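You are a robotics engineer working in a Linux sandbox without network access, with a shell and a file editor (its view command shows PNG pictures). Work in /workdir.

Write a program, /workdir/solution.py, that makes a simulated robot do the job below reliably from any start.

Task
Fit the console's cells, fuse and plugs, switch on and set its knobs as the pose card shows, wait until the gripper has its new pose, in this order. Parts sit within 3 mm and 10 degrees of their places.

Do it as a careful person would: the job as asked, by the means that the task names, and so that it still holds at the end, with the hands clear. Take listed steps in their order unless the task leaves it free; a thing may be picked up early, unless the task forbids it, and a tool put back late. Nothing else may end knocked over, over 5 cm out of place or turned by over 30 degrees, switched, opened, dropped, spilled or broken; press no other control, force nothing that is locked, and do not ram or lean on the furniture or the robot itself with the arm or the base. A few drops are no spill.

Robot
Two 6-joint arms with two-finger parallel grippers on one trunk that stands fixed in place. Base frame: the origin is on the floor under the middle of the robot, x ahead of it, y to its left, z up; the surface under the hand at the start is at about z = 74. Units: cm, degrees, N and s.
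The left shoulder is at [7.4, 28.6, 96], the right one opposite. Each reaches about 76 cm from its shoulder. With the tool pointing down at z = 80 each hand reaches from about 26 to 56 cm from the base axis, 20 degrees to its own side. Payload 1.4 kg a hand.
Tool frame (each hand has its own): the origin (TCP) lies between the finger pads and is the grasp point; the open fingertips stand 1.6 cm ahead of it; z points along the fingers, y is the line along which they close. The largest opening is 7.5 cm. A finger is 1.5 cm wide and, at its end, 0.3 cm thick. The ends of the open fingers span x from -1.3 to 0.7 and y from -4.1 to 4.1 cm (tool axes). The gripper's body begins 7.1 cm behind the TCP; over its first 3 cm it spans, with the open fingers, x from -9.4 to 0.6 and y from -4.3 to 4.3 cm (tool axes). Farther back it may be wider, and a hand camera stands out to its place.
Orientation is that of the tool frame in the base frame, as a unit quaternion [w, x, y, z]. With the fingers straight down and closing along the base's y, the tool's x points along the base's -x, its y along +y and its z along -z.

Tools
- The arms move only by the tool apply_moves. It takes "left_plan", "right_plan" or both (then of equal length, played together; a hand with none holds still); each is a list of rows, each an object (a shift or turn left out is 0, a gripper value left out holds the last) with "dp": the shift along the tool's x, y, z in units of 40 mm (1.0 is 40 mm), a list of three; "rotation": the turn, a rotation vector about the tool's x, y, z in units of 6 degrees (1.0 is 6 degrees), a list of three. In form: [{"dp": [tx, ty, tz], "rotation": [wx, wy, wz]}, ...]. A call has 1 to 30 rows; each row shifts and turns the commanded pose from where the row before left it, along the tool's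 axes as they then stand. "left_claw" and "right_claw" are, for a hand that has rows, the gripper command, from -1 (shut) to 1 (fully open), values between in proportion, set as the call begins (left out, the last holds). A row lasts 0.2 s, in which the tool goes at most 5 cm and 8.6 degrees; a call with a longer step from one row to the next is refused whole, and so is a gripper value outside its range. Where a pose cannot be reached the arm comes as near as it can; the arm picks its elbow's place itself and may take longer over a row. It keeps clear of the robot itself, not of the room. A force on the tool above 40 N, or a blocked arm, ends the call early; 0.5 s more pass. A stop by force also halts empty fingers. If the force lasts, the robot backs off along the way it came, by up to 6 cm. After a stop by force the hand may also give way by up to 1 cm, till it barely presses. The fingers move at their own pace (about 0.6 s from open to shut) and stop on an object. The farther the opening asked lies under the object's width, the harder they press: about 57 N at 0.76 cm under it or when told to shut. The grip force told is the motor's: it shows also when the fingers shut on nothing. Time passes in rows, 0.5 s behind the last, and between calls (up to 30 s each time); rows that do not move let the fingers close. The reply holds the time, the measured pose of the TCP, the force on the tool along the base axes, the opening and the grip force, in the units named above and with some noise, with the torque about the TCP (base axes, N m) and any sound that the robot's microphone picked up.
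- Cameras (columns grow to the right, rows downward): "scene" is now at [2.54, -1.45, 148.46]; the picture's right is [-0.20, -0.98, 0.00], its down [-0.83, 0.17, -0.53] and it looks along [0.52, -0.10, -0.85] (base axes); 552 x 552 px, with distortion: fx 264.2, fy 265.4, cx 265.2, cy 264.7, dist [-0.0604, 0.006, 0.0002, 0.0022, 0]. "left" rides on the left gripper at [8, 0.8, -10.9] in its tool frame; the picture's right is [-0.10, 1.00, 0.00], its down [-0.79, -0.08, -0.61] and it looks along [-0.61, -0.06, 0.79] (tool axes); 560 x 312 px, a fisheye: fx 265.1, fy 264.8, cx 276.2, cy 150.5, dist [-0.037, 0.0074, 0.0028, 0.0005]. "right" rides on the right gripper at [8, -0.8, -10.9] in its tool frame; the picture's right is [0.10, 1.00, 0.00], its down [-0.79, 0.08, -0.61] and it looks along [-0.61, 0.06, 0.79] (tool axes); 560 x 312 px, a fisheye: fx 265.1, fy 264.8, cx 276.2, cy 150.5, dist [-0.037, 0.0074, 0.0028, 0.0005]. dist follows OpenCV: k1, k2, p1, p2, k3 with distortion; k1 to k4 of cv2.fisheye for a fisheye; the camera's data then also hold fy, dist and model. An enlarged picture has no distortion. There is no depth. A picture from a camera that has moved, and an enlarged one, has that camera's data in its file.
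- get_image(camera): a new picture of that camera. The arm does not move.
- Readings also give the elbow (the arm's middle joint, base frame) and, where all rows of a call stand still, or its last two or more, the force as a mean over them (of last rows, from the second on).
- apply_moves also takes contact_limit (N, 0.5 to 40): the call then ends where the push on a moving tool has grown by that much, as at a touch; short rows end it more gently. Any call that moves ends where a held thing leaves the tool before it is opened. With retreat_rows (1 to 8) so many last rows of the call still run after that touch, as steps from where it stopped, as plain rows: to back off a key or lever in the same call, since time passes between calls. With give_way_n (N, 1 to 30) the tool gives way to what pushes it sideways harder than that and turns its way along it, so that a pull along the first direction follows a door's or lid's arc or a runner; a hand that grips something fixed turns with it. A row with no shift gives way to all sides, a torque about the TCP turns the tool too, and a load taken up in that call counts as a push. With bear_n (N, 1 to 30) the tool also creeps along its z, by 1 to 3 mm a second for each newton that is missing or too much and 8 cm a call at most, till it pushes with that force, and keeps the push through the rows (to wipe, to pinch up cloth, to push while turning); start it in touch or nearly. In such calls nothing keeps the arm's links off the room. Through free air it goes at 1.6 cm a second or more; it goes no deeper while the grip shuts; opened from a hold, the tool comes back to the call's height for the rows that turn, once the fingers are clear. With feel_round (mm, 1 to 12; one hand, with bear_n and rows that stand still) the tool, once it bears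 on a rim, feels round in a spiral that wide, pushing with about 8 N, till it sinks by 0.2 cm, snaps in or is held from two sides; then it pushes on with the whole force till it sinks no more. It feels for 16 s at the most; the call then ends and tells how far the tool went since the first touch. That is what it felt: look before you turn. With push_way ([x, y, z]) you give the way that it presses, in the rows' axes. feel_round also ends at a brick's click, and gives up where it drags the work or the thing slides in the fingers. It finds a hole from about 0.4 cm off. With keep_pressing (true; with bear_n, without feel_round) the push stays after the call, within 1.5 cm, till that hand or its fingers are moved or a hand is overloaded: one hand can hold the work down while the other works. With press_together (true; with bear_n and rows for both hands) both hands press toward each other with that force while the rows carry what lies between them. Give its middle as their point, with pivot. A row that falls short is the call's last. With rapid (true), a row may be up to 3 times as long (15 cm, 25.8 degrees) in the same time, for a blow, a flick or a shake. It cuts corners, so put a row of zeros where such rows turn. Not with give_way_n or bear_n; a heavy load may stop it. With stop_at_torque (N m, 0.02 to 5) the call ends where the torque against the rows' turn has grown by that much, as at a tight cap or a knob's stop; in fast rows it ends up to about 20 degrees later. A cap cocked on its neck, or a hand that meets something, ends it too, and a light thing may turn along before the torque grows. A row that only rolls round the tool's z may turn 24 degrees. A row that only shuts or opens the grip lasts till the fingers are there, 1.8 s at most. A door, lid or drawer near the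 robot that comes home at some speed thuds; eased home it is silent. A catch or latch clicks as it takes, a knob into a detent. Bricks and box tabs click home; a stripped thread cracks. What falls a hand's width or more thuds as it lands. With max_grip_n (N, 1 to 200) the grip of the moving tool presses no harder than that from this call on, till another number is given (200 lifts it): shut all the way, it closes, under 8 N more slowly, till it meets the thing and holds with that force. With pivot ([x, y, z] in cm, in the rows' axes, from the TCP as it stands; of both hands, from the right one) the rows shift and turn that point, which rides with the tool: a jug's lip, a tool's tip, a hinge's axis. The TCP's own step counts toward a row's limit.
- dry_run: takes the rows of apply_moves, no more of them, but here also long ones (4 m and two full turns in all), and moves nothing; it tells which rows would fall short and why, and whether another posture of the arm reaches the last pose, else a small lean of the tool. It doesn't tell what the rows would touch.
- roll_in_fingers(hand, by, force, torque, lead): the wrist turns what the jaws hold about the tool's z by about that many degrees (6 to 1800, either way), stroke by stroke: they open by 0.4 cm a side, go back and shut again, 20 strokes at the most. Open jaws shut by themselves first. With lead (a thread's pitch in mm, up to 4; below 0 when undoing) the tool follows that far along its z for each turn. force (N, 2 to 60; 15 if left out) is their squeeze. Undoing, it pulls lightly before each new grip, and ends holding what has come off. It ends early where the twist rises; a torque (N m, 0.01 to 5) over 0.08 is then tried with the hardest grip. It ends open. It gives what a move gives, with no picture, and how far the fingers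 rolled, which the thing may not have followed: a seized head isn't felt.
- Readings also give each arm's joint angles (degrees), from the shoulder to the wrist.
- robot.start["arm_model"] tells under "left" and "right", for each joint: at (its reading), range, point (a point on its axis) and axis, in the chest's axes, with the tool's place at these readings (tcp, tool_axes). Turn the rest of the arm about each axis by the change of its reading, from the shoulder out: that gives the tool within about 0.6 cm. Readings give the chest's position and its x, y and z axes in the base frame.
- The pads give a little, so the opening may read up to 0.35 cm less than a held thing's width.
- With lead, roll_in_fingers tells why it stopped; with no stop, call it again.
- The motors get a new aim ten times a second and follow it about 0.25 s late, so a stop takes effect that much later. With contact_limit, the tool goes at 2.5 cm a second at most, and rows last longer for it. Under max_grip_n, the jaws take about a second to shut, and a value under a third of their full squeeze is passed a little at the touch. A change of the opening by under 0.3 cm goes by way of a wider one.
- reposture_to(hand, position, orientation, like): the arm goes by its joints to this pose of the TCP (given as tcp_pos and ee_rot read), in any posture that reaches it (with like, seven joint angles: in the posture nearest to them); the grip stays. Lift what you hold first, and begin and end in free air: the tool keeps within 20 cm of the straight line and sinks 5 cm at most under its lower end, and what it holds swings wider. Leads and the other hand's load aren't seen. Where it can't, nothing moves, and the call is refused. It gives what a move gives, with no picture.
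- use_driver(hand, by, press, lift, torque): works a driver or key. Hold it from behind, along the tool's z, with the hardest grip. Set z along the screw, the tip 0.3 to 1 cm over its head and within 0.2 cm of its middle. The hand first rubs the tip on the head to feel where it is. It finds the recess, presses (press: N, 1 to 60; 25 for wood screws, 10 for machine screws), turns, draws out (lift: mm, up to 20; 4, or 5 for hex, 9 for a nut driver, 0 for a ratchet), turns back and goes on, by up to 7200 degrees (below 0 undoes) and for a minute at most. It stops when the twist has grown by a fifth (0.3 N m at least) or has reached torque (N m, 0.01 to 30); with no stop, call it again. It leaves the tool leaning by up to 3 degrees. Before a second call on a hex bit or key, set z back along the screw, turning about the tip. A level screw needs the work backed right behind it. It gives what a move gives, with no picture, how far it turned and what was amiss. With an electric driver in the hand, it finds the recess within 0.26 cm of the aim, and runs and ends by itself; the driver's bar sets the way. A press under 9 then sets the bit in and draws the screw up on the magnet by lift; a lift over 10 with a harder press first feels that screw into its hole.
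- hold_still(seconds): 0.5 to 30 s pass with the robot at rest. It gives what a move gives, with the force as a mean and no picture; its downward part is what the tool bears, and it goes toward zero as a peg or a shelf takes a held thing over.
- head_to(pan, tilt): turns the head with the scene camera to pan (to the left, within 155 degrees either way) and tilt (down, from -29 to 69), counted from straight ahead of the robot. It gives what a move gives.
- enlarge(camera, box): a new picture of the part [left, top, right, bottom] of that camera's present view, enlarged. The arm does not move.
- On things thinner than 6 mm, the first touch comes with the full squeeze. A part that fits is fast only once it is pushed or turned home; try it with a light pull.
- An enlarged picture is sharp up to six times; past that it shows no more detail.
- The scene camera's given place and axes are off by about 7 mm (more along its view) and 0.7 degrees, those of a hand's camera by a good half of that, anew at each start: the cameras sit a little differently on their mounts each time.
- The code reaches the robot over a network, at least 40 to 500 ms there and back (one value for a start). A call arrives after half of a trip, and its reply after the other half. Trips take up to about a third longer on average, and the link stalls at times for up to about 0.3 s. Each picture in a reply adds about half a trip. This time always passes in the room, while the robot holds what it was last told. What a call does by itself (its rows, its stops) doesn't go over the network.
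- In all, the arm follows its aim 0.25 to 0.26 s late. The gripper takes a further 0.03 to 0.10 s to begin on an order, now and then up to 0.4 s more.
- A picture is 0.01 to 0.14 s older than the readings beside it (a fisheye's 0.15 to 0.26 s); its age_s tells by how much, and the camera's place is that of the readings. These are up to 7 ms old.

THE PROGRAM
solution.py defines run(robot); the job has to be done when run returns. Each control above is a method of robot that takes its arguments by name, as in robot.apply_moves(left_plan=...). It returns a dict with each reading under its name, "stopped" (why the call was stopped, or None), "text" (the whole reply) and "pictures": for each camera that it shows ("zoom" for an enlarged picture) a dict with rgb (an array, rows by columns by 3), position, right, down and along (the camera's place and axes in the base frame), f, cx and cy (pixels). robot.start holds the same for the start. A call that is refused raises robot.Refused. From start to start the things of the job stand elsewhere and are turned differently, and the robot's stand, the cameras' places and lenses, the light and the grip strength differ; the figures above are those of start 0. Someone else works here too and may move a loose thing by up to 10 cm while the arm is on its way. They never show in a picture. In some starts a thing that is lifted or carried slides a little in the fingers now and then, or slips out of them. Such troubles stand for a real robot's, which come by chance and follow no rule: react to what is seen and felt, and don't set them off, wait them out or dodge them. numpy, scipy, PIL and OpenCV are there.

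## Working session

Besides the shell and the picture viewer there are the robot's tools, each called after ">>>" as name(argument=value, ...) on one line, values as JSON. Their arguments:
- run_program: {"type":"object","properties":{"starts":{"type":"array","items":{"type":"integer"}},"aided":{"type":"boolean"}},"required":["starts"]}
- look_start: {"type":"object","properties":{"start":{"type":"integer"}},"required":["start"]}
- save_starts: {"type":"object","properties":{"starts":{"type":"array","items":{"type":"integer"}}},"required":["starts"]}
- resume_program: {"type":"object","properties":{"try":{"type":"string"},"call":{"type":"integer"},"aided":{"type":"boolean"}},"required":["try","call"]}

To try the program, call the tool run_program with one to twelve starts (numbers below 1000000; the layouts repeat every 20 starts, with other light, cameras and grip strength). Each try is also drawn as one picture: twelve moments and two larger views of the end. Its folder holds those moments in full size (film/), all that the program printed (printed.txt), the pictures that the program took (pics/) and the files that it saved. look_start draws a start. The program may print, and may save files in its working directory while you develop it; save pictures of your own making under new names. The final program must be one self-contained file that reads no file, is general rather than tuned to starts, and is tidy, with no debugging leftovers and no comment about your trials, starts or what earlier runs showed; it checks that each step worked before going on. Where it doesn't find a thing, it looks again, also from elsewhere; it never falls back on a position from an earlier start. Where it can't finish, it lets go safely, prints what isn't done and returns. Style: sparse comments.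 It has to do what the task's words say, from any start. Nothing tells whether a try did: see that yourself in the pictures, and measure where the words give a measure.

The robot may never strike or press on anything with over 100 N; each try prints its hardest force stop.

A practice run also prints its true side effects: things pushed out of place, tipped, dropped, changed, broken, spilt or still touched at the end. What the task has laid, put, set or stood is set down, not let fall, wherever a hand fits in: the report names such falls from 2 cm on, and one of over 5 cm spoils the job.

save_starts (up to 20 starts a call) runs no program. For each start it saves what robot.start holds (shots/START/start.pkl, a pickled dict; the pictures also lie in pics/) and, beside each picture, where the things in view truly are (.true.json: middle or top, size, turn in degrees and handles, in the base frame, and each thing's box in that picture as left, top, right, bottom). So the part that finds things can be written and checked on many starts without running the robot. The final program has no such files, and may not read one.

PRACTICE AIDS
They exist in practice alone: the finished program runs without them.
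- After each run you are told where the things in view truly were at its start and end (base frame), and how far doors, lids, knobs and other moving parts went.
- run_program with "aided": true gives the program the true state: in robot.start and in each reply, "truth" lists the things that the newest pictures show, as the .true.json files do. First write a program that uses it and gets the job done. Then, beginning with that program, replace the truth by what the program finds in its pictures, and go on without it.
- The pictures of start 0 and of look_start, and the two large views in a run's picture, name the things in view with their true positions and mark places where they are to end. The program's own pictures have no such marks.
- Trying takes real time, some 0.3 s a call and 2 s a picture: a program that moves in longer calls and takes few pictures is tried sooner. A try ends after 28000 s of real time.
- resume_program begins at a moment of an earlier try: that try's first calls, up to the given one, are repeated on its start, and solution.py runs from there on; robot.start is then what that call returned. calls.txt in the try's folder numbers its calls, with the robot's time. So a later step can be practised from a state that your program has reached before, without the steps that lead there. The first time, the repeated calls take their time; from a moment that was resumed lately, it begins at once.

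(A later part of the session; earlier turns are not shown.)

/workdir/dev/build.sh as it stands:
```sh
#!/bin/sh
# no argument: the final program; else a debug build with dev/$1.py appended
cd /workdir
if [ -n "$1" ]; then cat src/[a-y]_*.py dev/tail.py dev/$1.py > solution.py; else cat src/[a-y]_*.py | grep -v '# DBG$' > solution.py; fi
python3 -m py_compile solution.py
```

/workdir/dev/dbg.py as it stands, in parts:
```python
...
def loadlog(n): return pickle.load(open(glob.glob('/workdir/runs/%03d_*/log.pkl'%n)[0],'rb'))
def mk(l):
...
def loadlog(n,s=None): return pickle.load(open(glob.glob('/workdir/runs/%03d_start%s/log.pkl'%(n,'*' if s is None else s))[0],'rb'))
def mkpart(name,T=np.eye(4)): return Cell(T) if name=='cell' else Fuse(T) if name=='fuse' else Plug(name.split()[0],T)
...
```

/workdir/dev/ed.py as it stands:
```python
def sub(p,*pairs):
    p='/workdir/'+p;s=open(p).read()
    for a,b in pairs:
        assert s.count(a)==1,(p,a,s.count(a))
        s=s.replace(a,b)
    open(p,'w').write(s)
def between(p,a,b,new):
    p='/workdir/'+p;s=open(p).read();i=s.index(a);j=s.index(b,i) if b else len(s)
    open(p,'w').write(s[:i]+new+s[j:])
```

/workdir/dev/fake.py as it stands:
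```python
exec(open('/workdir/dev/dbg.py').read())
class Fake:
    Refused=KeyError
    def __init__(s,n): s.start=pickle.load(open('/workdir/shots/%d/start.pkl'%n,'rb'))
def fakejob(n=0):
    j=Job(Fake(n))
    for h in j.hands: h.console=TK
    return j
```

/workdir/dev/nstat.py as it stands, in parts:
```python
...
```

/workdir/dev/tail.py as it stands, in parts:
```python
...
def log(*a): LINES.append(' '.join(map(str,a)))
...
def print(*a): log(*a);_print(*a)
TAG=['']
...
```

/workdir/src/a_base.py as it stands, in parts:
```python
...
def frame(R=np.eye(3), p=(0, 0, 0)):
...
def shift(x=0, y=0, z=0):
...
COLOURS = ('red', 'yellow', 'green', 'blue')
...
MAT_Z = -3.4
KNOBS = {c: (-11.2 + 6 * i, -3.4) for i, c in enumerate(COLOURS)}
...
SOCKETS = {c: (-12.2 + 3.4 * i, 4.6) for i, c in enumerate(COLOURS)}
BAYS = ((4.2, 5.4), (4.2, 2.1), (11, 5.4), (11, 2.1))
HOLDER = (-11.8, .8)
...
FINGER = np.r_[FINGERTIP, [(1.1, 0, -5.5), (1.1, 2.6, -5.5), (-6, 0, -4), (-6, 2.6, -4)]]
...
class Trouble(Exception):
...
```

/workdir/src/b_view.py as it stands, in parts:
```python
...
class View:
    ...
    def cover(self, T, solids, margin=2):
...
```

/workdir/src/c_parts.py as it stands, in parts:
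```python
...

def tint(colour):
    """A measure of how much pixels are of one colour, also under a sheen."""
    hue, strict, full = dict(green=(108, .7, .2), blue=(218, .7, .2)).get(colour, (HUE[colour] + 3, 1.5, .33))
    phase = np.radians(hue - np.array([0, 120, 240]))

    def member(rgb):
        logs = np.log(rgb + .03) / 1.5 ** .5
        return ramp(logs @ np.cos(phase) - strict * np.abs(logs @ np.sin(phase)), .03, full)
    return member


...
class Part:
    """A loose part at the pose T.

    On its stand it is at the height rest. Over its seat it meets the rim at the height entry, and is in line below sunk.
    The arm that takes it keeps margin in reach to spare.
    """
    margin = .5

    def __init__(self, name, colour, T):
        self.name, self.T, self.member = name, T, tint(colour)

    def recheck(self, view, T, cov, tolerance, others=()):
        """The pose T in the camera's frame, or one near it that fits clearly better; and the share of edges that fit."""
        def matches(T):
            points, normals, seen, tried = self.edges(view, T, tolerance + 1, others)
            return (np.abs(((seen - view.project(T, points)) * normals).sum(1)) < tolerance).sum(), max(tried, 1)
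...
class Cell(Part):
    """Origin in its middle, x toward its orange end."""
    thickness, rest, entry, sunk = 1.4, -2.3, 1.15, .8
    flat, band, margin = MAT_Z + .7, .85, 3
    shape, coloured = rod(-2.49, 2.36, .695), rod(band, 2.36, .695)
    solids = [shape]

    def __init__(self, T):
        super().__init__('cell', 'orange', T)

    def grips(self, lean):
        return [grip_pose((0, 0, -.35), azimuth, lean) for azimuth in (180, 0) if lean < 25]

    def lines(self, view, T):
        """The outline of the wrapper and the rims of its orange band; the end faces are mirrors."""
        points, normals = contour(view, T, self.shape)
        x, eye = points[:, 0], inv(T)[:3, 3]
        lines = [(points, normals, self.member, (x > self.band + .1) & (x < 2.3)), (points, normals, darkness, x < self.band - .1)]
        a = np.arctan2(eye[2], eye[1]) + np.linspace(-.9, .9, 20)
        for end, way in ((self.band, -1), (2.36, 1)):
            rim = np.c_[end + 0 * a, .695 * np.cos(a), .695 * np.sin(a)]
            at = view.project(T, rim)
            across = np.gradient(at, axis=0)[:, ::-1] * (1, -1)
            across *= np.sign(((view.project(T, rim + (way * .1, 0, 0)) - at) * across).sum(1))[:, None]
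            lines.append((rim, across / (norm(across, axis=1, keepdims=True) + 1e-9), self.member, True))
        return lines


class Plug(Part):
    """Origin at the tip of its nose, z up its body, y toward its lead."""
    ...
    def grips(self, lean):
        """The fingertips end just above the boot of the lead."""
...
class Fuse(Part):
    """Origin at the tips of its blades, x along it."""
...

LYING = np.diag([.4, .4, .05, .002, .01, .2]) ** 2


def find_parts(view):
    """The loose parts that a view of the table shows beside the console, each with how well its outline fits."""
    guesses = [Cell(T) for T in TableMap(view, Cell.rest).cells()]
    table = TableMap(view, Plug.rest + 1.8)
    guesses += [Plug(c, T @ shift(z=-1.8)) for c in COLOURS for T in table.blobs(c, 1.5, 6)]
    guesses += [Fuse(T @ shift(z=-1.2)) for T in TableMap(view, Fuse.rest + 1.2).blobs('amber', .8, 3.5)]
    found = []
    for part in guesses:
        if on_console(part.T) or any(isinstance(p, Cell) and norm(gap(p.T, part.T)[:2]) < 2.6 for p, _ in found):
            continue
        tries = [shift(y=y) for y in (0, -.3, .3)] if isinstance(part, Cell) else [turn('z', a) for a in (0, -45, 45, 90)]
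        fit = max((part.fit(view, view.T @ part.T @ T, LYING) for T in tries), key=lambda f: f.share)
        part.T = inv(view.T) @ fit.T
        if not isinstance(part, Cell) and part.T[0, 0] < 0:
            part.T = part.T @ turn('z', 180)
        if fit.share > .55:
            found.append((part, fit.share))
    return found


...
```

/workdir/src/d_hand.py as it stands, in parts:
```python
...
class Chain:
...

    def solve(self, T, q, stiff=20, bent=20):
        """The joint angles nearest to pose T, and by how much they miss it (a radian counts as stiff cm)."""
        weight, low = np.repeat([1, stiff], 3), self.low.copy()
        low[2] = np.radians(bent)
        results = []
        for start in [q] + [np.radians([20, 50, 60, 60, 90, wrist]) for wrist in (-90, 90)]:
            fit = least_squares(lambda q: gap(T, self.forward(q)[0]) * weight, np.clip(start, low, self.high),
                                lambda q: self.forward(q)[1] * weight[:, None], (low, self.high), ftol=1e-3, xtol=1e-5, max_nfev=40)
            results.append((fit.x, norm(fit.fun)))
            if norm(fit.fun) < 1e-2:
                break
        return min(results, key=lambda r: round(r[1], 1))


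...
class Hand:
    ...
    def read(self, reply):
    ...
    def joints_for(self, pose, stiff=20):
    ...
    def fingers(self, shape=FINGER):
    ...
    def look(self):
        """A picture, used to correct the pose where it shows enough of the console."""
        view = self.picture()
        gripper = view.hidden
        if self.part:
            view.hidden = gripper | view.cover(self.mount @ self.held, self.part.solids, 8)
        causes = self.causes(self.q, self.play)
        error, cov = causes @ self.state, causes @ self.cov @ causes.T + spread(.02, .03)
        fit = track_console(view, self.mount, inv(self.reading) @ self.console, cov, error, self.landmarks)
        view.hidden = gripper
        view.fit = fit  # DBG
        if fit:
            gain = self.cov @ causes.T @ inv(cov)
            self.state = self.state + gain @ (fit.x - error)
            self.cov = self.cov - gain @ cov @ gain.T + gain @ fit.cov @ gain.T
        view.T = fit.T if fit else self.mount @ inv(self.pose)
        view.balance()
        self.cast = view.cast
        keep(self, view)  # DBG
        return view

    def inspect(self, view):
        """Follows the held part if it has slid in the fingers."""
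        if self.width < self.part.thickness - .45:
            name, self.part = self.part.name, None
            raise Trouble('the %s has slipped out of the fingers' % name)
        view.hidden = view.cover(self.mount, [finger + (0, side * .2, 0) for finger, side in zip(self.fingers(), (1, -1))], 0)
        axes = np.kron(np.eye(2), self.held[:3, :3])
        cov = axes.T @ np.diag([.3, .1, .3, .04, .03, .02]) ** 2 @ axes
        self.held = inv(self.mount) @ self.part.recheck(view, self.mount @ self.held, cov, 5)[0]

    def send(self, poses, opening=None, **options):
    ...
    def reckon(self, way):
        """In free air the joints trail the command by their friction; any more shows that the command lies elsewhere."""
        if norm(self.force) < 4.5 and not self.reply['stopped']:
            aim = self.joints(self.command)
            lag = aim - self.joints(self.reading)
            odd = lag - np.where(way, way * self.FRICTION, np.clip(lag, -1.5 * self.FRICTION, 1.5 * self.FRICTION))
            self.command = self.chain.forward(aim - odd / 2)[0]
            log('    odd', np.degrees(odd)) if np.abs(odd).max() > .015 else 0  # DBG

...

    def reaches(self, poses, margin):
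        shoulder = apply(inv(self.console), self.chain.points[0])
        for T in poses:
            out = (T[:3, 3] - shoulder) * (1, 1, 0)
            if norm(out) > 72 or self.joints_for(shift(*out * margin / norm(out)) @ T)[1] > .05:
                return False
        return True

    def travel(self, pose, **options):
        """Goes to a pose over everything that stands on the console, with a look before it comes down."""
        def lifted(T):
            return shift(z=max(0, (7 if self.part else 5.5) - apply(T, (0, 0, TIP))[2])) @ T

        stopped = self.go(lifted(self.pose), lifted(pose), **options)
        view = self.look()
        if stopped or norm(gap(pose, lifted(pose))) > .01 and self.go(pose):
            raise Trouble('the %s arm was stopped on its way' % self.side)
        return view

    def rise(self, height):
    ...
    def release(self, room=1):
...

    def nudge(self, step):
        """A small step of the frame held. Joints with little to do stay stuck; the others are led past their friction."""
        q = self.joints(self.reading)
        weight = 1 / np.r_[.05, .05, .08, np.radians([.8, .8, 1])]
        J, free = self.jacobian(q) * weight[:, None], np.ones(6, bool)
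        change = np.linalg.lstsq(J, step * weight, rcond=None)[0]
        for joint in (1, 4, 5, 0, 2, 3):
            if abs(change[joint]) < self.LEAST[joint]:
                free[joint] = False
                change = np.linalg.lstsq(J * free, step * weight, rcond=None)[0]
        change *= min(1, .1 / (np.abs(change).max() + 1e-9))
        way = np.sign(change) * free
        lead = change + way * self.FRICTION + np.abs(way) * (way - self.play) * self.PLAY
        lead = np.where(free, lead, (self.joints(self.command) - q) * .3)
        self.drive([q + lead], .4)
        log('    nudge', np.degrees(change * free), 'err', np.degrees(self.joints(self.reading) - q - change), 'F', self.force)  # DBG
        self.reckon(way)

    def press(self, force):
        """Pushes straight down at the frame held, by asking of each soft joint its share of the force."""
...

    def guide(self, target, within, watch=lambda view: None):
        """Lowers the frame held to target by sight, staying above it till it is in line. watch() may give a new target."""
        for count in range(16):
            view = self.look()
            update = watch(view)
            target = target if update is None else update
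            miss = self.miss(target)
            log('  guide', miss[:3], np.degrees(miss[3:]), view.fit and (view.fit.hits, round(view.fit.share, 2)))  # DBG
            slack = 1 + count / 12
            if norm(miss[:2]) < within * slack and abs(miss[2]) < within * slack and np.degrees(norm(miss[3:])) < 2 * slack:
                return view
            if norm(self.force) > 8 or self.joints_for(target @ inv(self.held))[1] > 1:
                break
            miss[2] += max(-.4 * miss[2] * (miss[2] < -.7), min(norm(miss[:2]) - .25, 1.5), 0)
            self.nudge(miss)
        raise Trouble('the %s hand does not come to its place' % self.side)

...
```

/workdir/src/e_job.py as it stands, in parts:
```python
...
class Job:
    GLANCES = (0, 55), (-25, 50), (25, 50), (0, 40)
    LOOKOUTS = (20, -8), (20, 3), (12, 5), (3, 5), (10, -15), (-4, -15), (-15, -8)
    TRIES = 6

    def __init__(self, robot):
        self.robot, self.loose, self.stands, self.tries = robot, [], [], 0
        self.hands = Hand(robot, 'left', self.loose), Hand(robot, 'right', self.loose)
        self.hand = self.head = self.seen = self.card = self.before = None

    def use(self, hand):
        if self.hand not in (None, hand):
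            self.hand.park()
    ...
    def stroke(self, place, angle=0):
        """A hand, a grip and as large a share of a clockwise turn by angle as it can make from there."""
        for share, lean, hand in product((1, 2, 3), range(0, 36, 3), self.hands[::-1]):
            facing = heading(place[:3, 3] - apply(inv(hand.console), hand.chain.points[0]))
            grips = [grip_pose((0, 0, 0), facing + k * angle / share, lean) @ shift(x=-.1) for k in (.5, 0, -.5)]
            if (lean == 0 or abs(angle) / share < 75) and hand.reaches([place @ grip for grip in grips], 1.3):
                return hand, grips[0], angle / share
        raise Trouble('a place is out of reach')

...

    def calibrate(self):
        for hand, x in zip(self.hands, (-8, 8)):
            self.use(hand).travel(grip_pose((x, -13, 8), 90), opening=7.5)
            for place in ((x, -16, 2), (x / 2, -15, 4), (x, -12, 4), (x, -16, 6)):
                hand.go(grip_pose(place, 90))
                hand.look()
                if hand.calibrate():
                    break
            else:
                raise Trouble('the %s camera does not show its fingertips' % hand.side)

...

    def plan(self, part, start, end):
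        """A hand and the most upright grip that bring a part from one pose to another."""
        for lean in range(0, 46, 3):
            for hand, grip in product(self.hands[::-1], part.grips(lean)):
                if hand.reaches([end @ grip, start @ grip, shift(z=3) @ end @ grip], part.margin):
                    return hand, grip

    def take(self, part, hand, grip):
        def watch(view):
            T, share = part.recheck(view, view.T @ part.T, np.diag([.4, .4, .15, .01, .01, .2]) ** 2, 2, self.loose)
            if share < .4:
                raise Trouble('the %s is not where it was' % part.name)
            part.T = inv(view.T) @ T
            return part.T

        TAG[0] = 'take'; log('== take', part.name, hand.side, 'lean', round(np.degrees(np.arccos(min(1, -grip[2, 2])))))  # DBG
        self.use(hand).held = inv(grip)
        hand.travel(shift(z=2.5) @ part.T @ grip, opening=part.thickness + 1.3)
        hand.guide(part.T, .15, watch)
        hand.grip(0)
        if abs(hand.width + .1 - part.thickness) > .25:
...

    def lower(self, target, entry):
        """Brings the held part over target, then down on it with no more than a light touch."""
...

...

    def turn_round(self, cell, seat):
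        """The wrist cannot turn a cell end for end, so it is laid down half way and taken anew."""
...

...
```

View /workdir/pics/m.png

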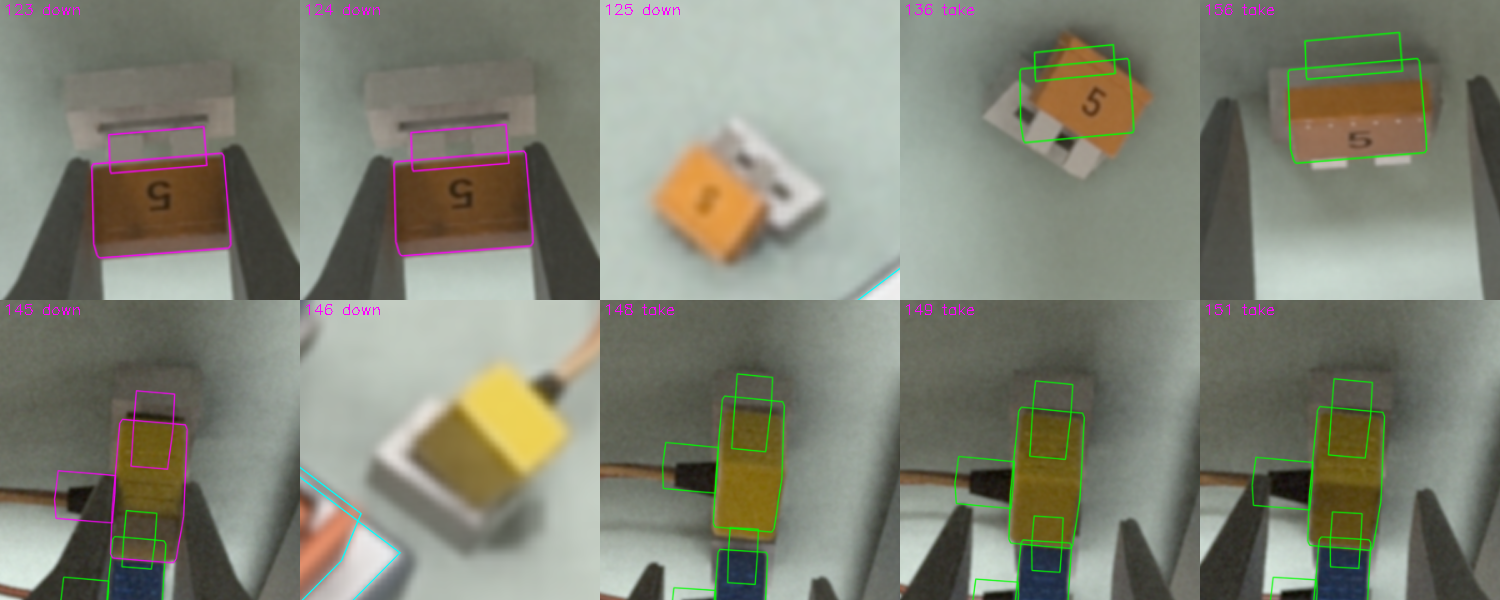

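```bash
cd /workdir && python3 - <<'E'
import sys;sys.path.insert(0,'/workdir/dev')
from ed import *
sub('src/d_hand.py',
("def solve(self, T, q, stiff=20, bent=20):","def solve(self, T, q, stiff=20, bent=35):"),
('''        """The joint angles nearest to pose T, and by how much they miss it (a radian counts as stiff cm)."""
''','''        """The joint angles nearest to pose T, and by how much they miss it (a radian counts as stiff cm).

        The elbow stays bent by so many degrees: nearly straight, the arm follows poorly.
        """
'''),
('''        """Follows the held part if it has slid in the fingers."""''','''        """Follows the held part if it has slid down in the fingers."""'''),
("""        axes = np.kron(np.eye(2), self.held[:3, :3])
        cov = axes.T @ np.diag([.3, .1, .3, .04, .03, .02]) ** 2 @ axes
        self.held = inv(self.mount) @ self.part.recheck(view, self.mount @ self.held, cov, 5)[0]
""","""        self.held = inv(self.mount) @ self.part.recheck(view, self.mount @ self.held, SLIDING, 5)[0]
"""),
("aim - odd / 2)[0]","aim - .4 * odd)[0]"),
("    def nudge(self, step):","    def nudge(self, step, gain=1):"),
("        lead = change + way * self.FRICTION + np.abs(way) * (way - self.play) * self.PLAY\n",
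 "        lead = gain * (change + way * self.FRICTION) + np.abs(way) * (way - self.play) * self.PLAY\n"))
between('src/d_hand.py',"    def reaches(self","    def travel(",'''    def bend(self, poses):
        """The least bend of the elbow at these poses, in degrees; 0 if one of them is out of reach."""
        least = 180
        for T in poses:
            q, miss = self.joints_for(T)
            if miss > .05:
                return 0
            least = min(least, np.degrees(q[2]))
        return least

''')
between('src/d_hand.py',"    def guide(self","    def calibrate(",'''    def guide(self, target, within, watch=lambda view: None, leeway=0):
        """Lowers the frame held to target by sight, staying above it till it is in line.

        watch() may give a new target; the height may be off by leeway more. Steps shrink while they overshoot.
        """
        gain, step = 1, np.zeros(3)
        for count in range(16):
            update = watch(self.look())
            target = target if update is None else update
            miss = self.miss(target)
            log('  guide', miss[:3], np.degrees(miss[3:]), round(gain, 2))  # DBG
            gain = max(.5, .75 * gain) if miss[:3] @ step < -.5 * step @ step else min(1, 1.15 * gain)
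            miss[2] -= np.clip(miss[2], -leeway, leeway)
            slack = 1 + count / 12
            if max(norm(miss[:2]), abs(miss[2])) < within * slack and np.degrees(norm(miss[3:])) < 2 * slack:
                return
            if norm(self.force) > 8 or self.joints_for(target @ inv(self.held))[1] > 1:
                break
            miss[2] += max(-.4 * miss[2] * (miss[2] < -.7), min(norm(miss[:2]) - .25, 1.5), 0)
            self.nudge(miss, gain)
            step = miss[:3]
        raise Trouble('the %s hand does not come to its place' % self.side)

''')
sub('src/d_hand.py',("        view.fit = fit  # DBG\n","        log('    nofit') if not fit else 0  # DBG\n"))
sub('src/c_parts.py',
('''    """A loose part at the pose T.

    On its stand it is at the height rest. Over its seat it meets the rim at the height entry, and is in line below sunk.
    The arm that takes it keeps margin in reach to spare.
    """
    margin = .5
''','''    """A loose part at the pose T.

    On its stand it is at the height rest. Over its seat it meets the rim at the height entry, and is in line below sunk.
    """
'''),
("    flat, band, margin = MAT_Z + .7, .85, 3\n","    flat, band = MAT_Z + .7, .85\n"),
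("LYING = np.diag([.4, .4, .05, .002, .01, .2]) ** 2\n\n\n",""),
("view.T @ part.T @ T, LYING)","view.T @ part.T @ T, STANDING)"),
("def tint(colour):","""# How a part may lie otherwise than thought: on the table, and between the fingers.
STANDING = np.diag([.4, .4, .003, 2e-4, 2e-4, .2]) ** 2
SLIDING = np.diag([.003, .003, .3, 2e-4, 2e-4, 2e-4]) ** 2


def tint(colour):"""))
sub('src/e_job.py',
("    TRIES = 6\n","    TRIES, BEND = 6, 54\n"),
("""            if (lean == 0 or abs(angle) / share < 75) and hand.reaches([place @ grip for grip in grips], 1.3):
""","""            if (lean == 0 or abs(angle) / share < 75) and hand.bend([place @ grip for grip in grips]) > self.BEND:
"""),
("range(0, 36, 3), self.hands[::-1]):","range(0, 40, 3), self.hands[::-1]):"),
("np.diag([.4, .4, .15, .01, .01, .2]) ** 2, 2, self.loose)","STANDING, 2, self.loose)"))
between('src/e_job.py',"    def plan(self","    def take(",'''    def plan(self, part, start, end):
        """A hand and the most upright grip that bring a part from one pose to another, if may be with ease."""
        most, best = 0, None
        for lean in range(0, 43, 3):
            for hand, grip in product(self.hands[::-1], part.grips(lean)):
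                bend = hand.bend([end @ grip, start @ grip, shift(z=1.5) @ end @ grip])
                if bend > self.BEND:
                    return hand, grip
                if bend > most:
                    most, best = bend, (hand, grip)
        return best

''')
between('src/e_job.py',"    def lower(self","    def turn_round(",'''    def lower(self, target, entry, till):
        """Brings the held part over target, then down to the height till above it, or to a light touch."""
        hand = self.hand
        TAG[0] = 'over'  # DBG
        hand.travel(shift(z=entry + 2) @ target @ inv(hand.held))
        hand.guide(shift(z=entry + .5) @ target, .13, hand.inspect, leeway=.2)
        TAG[0] = 'down'  # DBG
        for _ in range(5):
            miss = hand.miss(target)
            miss[2] = max(miss[2] - .1, -.45)
            hand.nudge(miss)
            hand.look()
            log('  down', hand.miss(target) * (1, 1, 1, 57, 57, 57), hand.force)  # DBG
            if hand.force[2] > 2.5 or -hand.miss(target)[2] < till:
                break

    def place(self, target, entry, till, settle):
        """Lowers the held part and lets go once settle() finds it in place. Each new go aims nearer or farther."""
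        hand, part = self.hand, self.hand.part
        ahead = -(target @ inv(hand.held))[:3, 0] * (1, 1, 0)
        for aside in (0, 0, .15, -.15, 0, .25, -.25, .4, -.4):
            hand.heard = ''
            try:
                self.lower(shift(*aside * ahead / norm(ahead)) @ target, entry, till)
                if settle():
                    return hand.release()
            except Trouble:
                log('  go failed')  # DBG
                if not hand.part:
                    raise
            hand.press(0)
            hand.rise(2)
        raise Trouble('the %s does not go to its place' % part.name)

    def set_down(self, target, entry):
        hand, part = self.hand, self.hand.part

        def rests():
            hand.press(2)
            part.T = shift(*(hand.pose @ hand.held)[:2, 3], target[2, 3]) @ frame(target[:3, :3])
            return -hand.miss(target)[2] < .35

        self.place(target, entry, .1, rests)
        self.loose.append(part)

    def insert(self, seat):
        """Presses the held part home, which it tells by a snap."""
        hand, part = self.hand, self.hand.part

        def snaps():
            TAG[0] = 'press'  # DBG
            for force in (6, 12, 18):
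                miss = hand.miss(seat)
                if 'snap' in hand.heard or norm(miss[:2]) > .55 or force > 6 and -miss[2] > part.sunk:
                    break
                hand.press(force)
                hand.look()
                log('  press', force, hand.miss(seat) * (1, 1, 1, 57, 57, 57), hand.force)  # DBG
            if 'snap' in hand.heard:
                hand.press(12)
            return 'snap' in hand.heard

        self.place(seat, part.entry, part.entry - .2, snaps)

''')
E
dev/build.sh full; cat > dev/plans.py <<'E'
exec(open('/workdir/dev/fake.py').read())
j=fakejob()
lean=lambda g:round(np.degrees(np.arccos(min(1,-g[2,2]))))
P=[(Cell(shift(21.5,-5.9,-2.3)),shift(*b,.85)) for b in BAYS]+[(Fuse(shift(-19.5,-4,-3.35)),shift(*HOLDER,.1))]+[(Plug(c,shift(x,10.8,-3.3)),shift(*SOCKETS[c],.1)) for c,x in zip(COLOURS,(5.2,13.6,1,9.4))]
for p,seat in P:
    t=time.time();h,g=j.plan(p,p.T,seat);print(p.name,h.side,lean(g),np.degrees(h.joints_for(seat@g)[0]).round(),np.degrees(h.joints_for(p.T@g)[0]).round(),round(time.time()-t,1))
for c,a in zip(COLOURS,(108,135,81,135)):
    t=time.time();h,g,aa=j.stroke(shift(*KNOBS[c],1.06),a);print(c,h.side,lean(g),aa,round(time.time()-t,1))
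E
python3 dev/plans.py
```

```text
cell right 6 [ 23.  57.  60.  58.  88. -22.] [ 30.  22. 130.  22.  88. -15.] 0.3
cell right 3 [ 27.  57.  59.  61.  89. -18.] [ 30.  24. 127.  26.  89. -14.] 0.1
cell right 0 [ 20.  48.  78.  55.  90. -25.] [ 31.  27. 123.  30.  90. -14.] 0.0
cell right 0 [ 24.  45.  83.  52.  90. -21.] [ 31.  27. 123.  30.  90. -14.] 0.0
fuse left 33 [ 27.  60.  57.  32.  80. -16.] [ 17.  59.  65.  25.  75. -24.] 1.3
red plug right 42 [ 25.  59.  61.  20.  77. -15.] [  9.  38. 109.  -2.  67. -29.] 1.3
yellow plug right 33 [ 25.  58.  57.  33.  79. -17.] [  3.  30. 117.   7.  69. -37.] 1.1
green plug right 27 [ 24.  56.  60.  39.  81. -18.] [ 15.  51.  77.  28.  77. -27.] 0.8
blue plug right 21 [ 24.  53.  63.  44.  83. -20.] [ 11.  41.  94.  28.  78. -33.] 0.6
red left 24 54.0 0.6
yellow right 21 67.5 0.5
green right 6 40.5 0.3
blue right 0 135.0 0.0
```

```bash
cd /workdir && cat > dev/slidetest.py <<'E'
exec(open('/workdir/dev/dbg.py').read())
def log(*a): pass
from multiprocessing import Pool
def one(rs):
    L=loadlog(*rs);out=[];held=None;sv=[]
    for k,l in enumerate(L):
        if l['tag']=='lifted' and l['part']: held=l['held']
        if l['part'] and l['tag'] in('lifted','over') and held is not None:
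            v=mk(l);v.hidden=v.cover(l['mount'],[(FINGER+(0,l['width']/2,0))*(1,s,1)+(0,s*.2,0) for s in(1,-1)],0)
            p=mkpart(l['part']);T=l['mount']@held;r=[]
            for dz in (0,.3,.6) if k%3==0 else (0,):
                r.append((inv(T)@p.recheck(v,T@shift(z=dz),SLIDING,5)[0])[2,3])
            out.append((rs,k,l['part'].split()[-1],r))
    l=[l for l in L if not l['side'] and l['T'] is not None][0]
    sv=[(p.name[:3],*p.T[:2,3].round(2).tolist(),round(sh,2)) for p,sh in find_parts(mk(l))]
    return out,sv
R=[(17,10),(17,11),(17,13)]+[(18,k) for k in range(14,20)]+[(19,k) for k in range(20,28)]
with Pool(4) as P: res=P.map(one,R)
O=sum([r[0] for r in res],[])
for name in ('cell','fuse','plug'):
    X=[o for o in O if o[2]==name]
    print(name,len(X),'false',[(o[0],o[1],round(o[3][0],2)) for o in X if abs(o[3][0])>.01])
    Y=np.array([o[3] for o in X if len(o[3])==3])
    print('   detected .3: %.2f  .6: %.2f; wrong %.2f'%((abs(Y[:,1])<.12).mean(),(abs(Y[:,2])<.12).mean(),((abs(Y[:,1])>.32)|(abs(Y[:,2])>.62)).mean()))
for r,(o,sv) in zip(R,res): print(r,len(sv),min(s[3] for s in sv),[s for s in sv if s[0]=='fus'])
E
nproc; time python3 dev/slidetest.py
```

```text
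2
cell 579 false []
   detected .3: 0.69  .6: 0.93; wrong 0.00
fuse 222 false [((19, 21), 116, np.float64(0.17)), ((19, 25), 99, np.float64(0.03))]
   detected .3: 0.86  .6: 0.82; wrong 0.00
plug 494 false []
   detected .3: 0.98  .6: 1.00; wrong 0.00
(17, 10) 9 0.77 [('fus', -19.53, -3.98, 1.0)]
(17, 11) 9 0.79 [('fus', -19.52, -3.98, 1.0)]
(17, 13) 9 0.79 [('fus', -19.53, -3.97, 1.0)]
(18, 14) 9 0.85 [('fus', -19.52, -3.97, 1.0)]
(18, 15) 9 0.78 [('fus', -19.53, -3.98, 1.0)]
(18, 16) 9 0.79 [('fus', -19.53, -3.97, 1.0)]
(18, 17) 9 0.8 [('fus', -19.52, -3.97, 1.0)]
(18, 18) 9 0.89 [('fus', -19.52, -3.98, 1.0)]
(18, 19) 9 0.77 [('fus', -19.53, -3.97, 1.0)]
(19, 20) 9 0.81 [('fus', -19.51, -3.98, 1.0)]
(19, 21) 9 0.78 [('fus', -19.53, -3.97, 1.0)]
(19, 22) 9 0.77 [('fus', -19.53, -3.97, 1.0)]
(19, 23) 9 0.75 [('fus', -19.52, -3.97, 1.0)]
(19, 24) 9 0.76 [('fus', -19.52, -3.97, 1.0)]
(19, 25) 9 0.82 [('fus', -19.52, -3.96, 1.0)]
(19, 26) 9 0.88 [('fus', -19.52, -3.98, 1.0)]
(19, 27) 9 0.79 [('fus', -19.52, -3.97, 1.0)]
real	0m59.150s
user	1m46.948s
sys	0m6.026s
```

```bash
cd /workdir
dev/build.sh full && tail -3 solution.py
```

```text
        finally: dump()
    return run
run=spied(run)
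```

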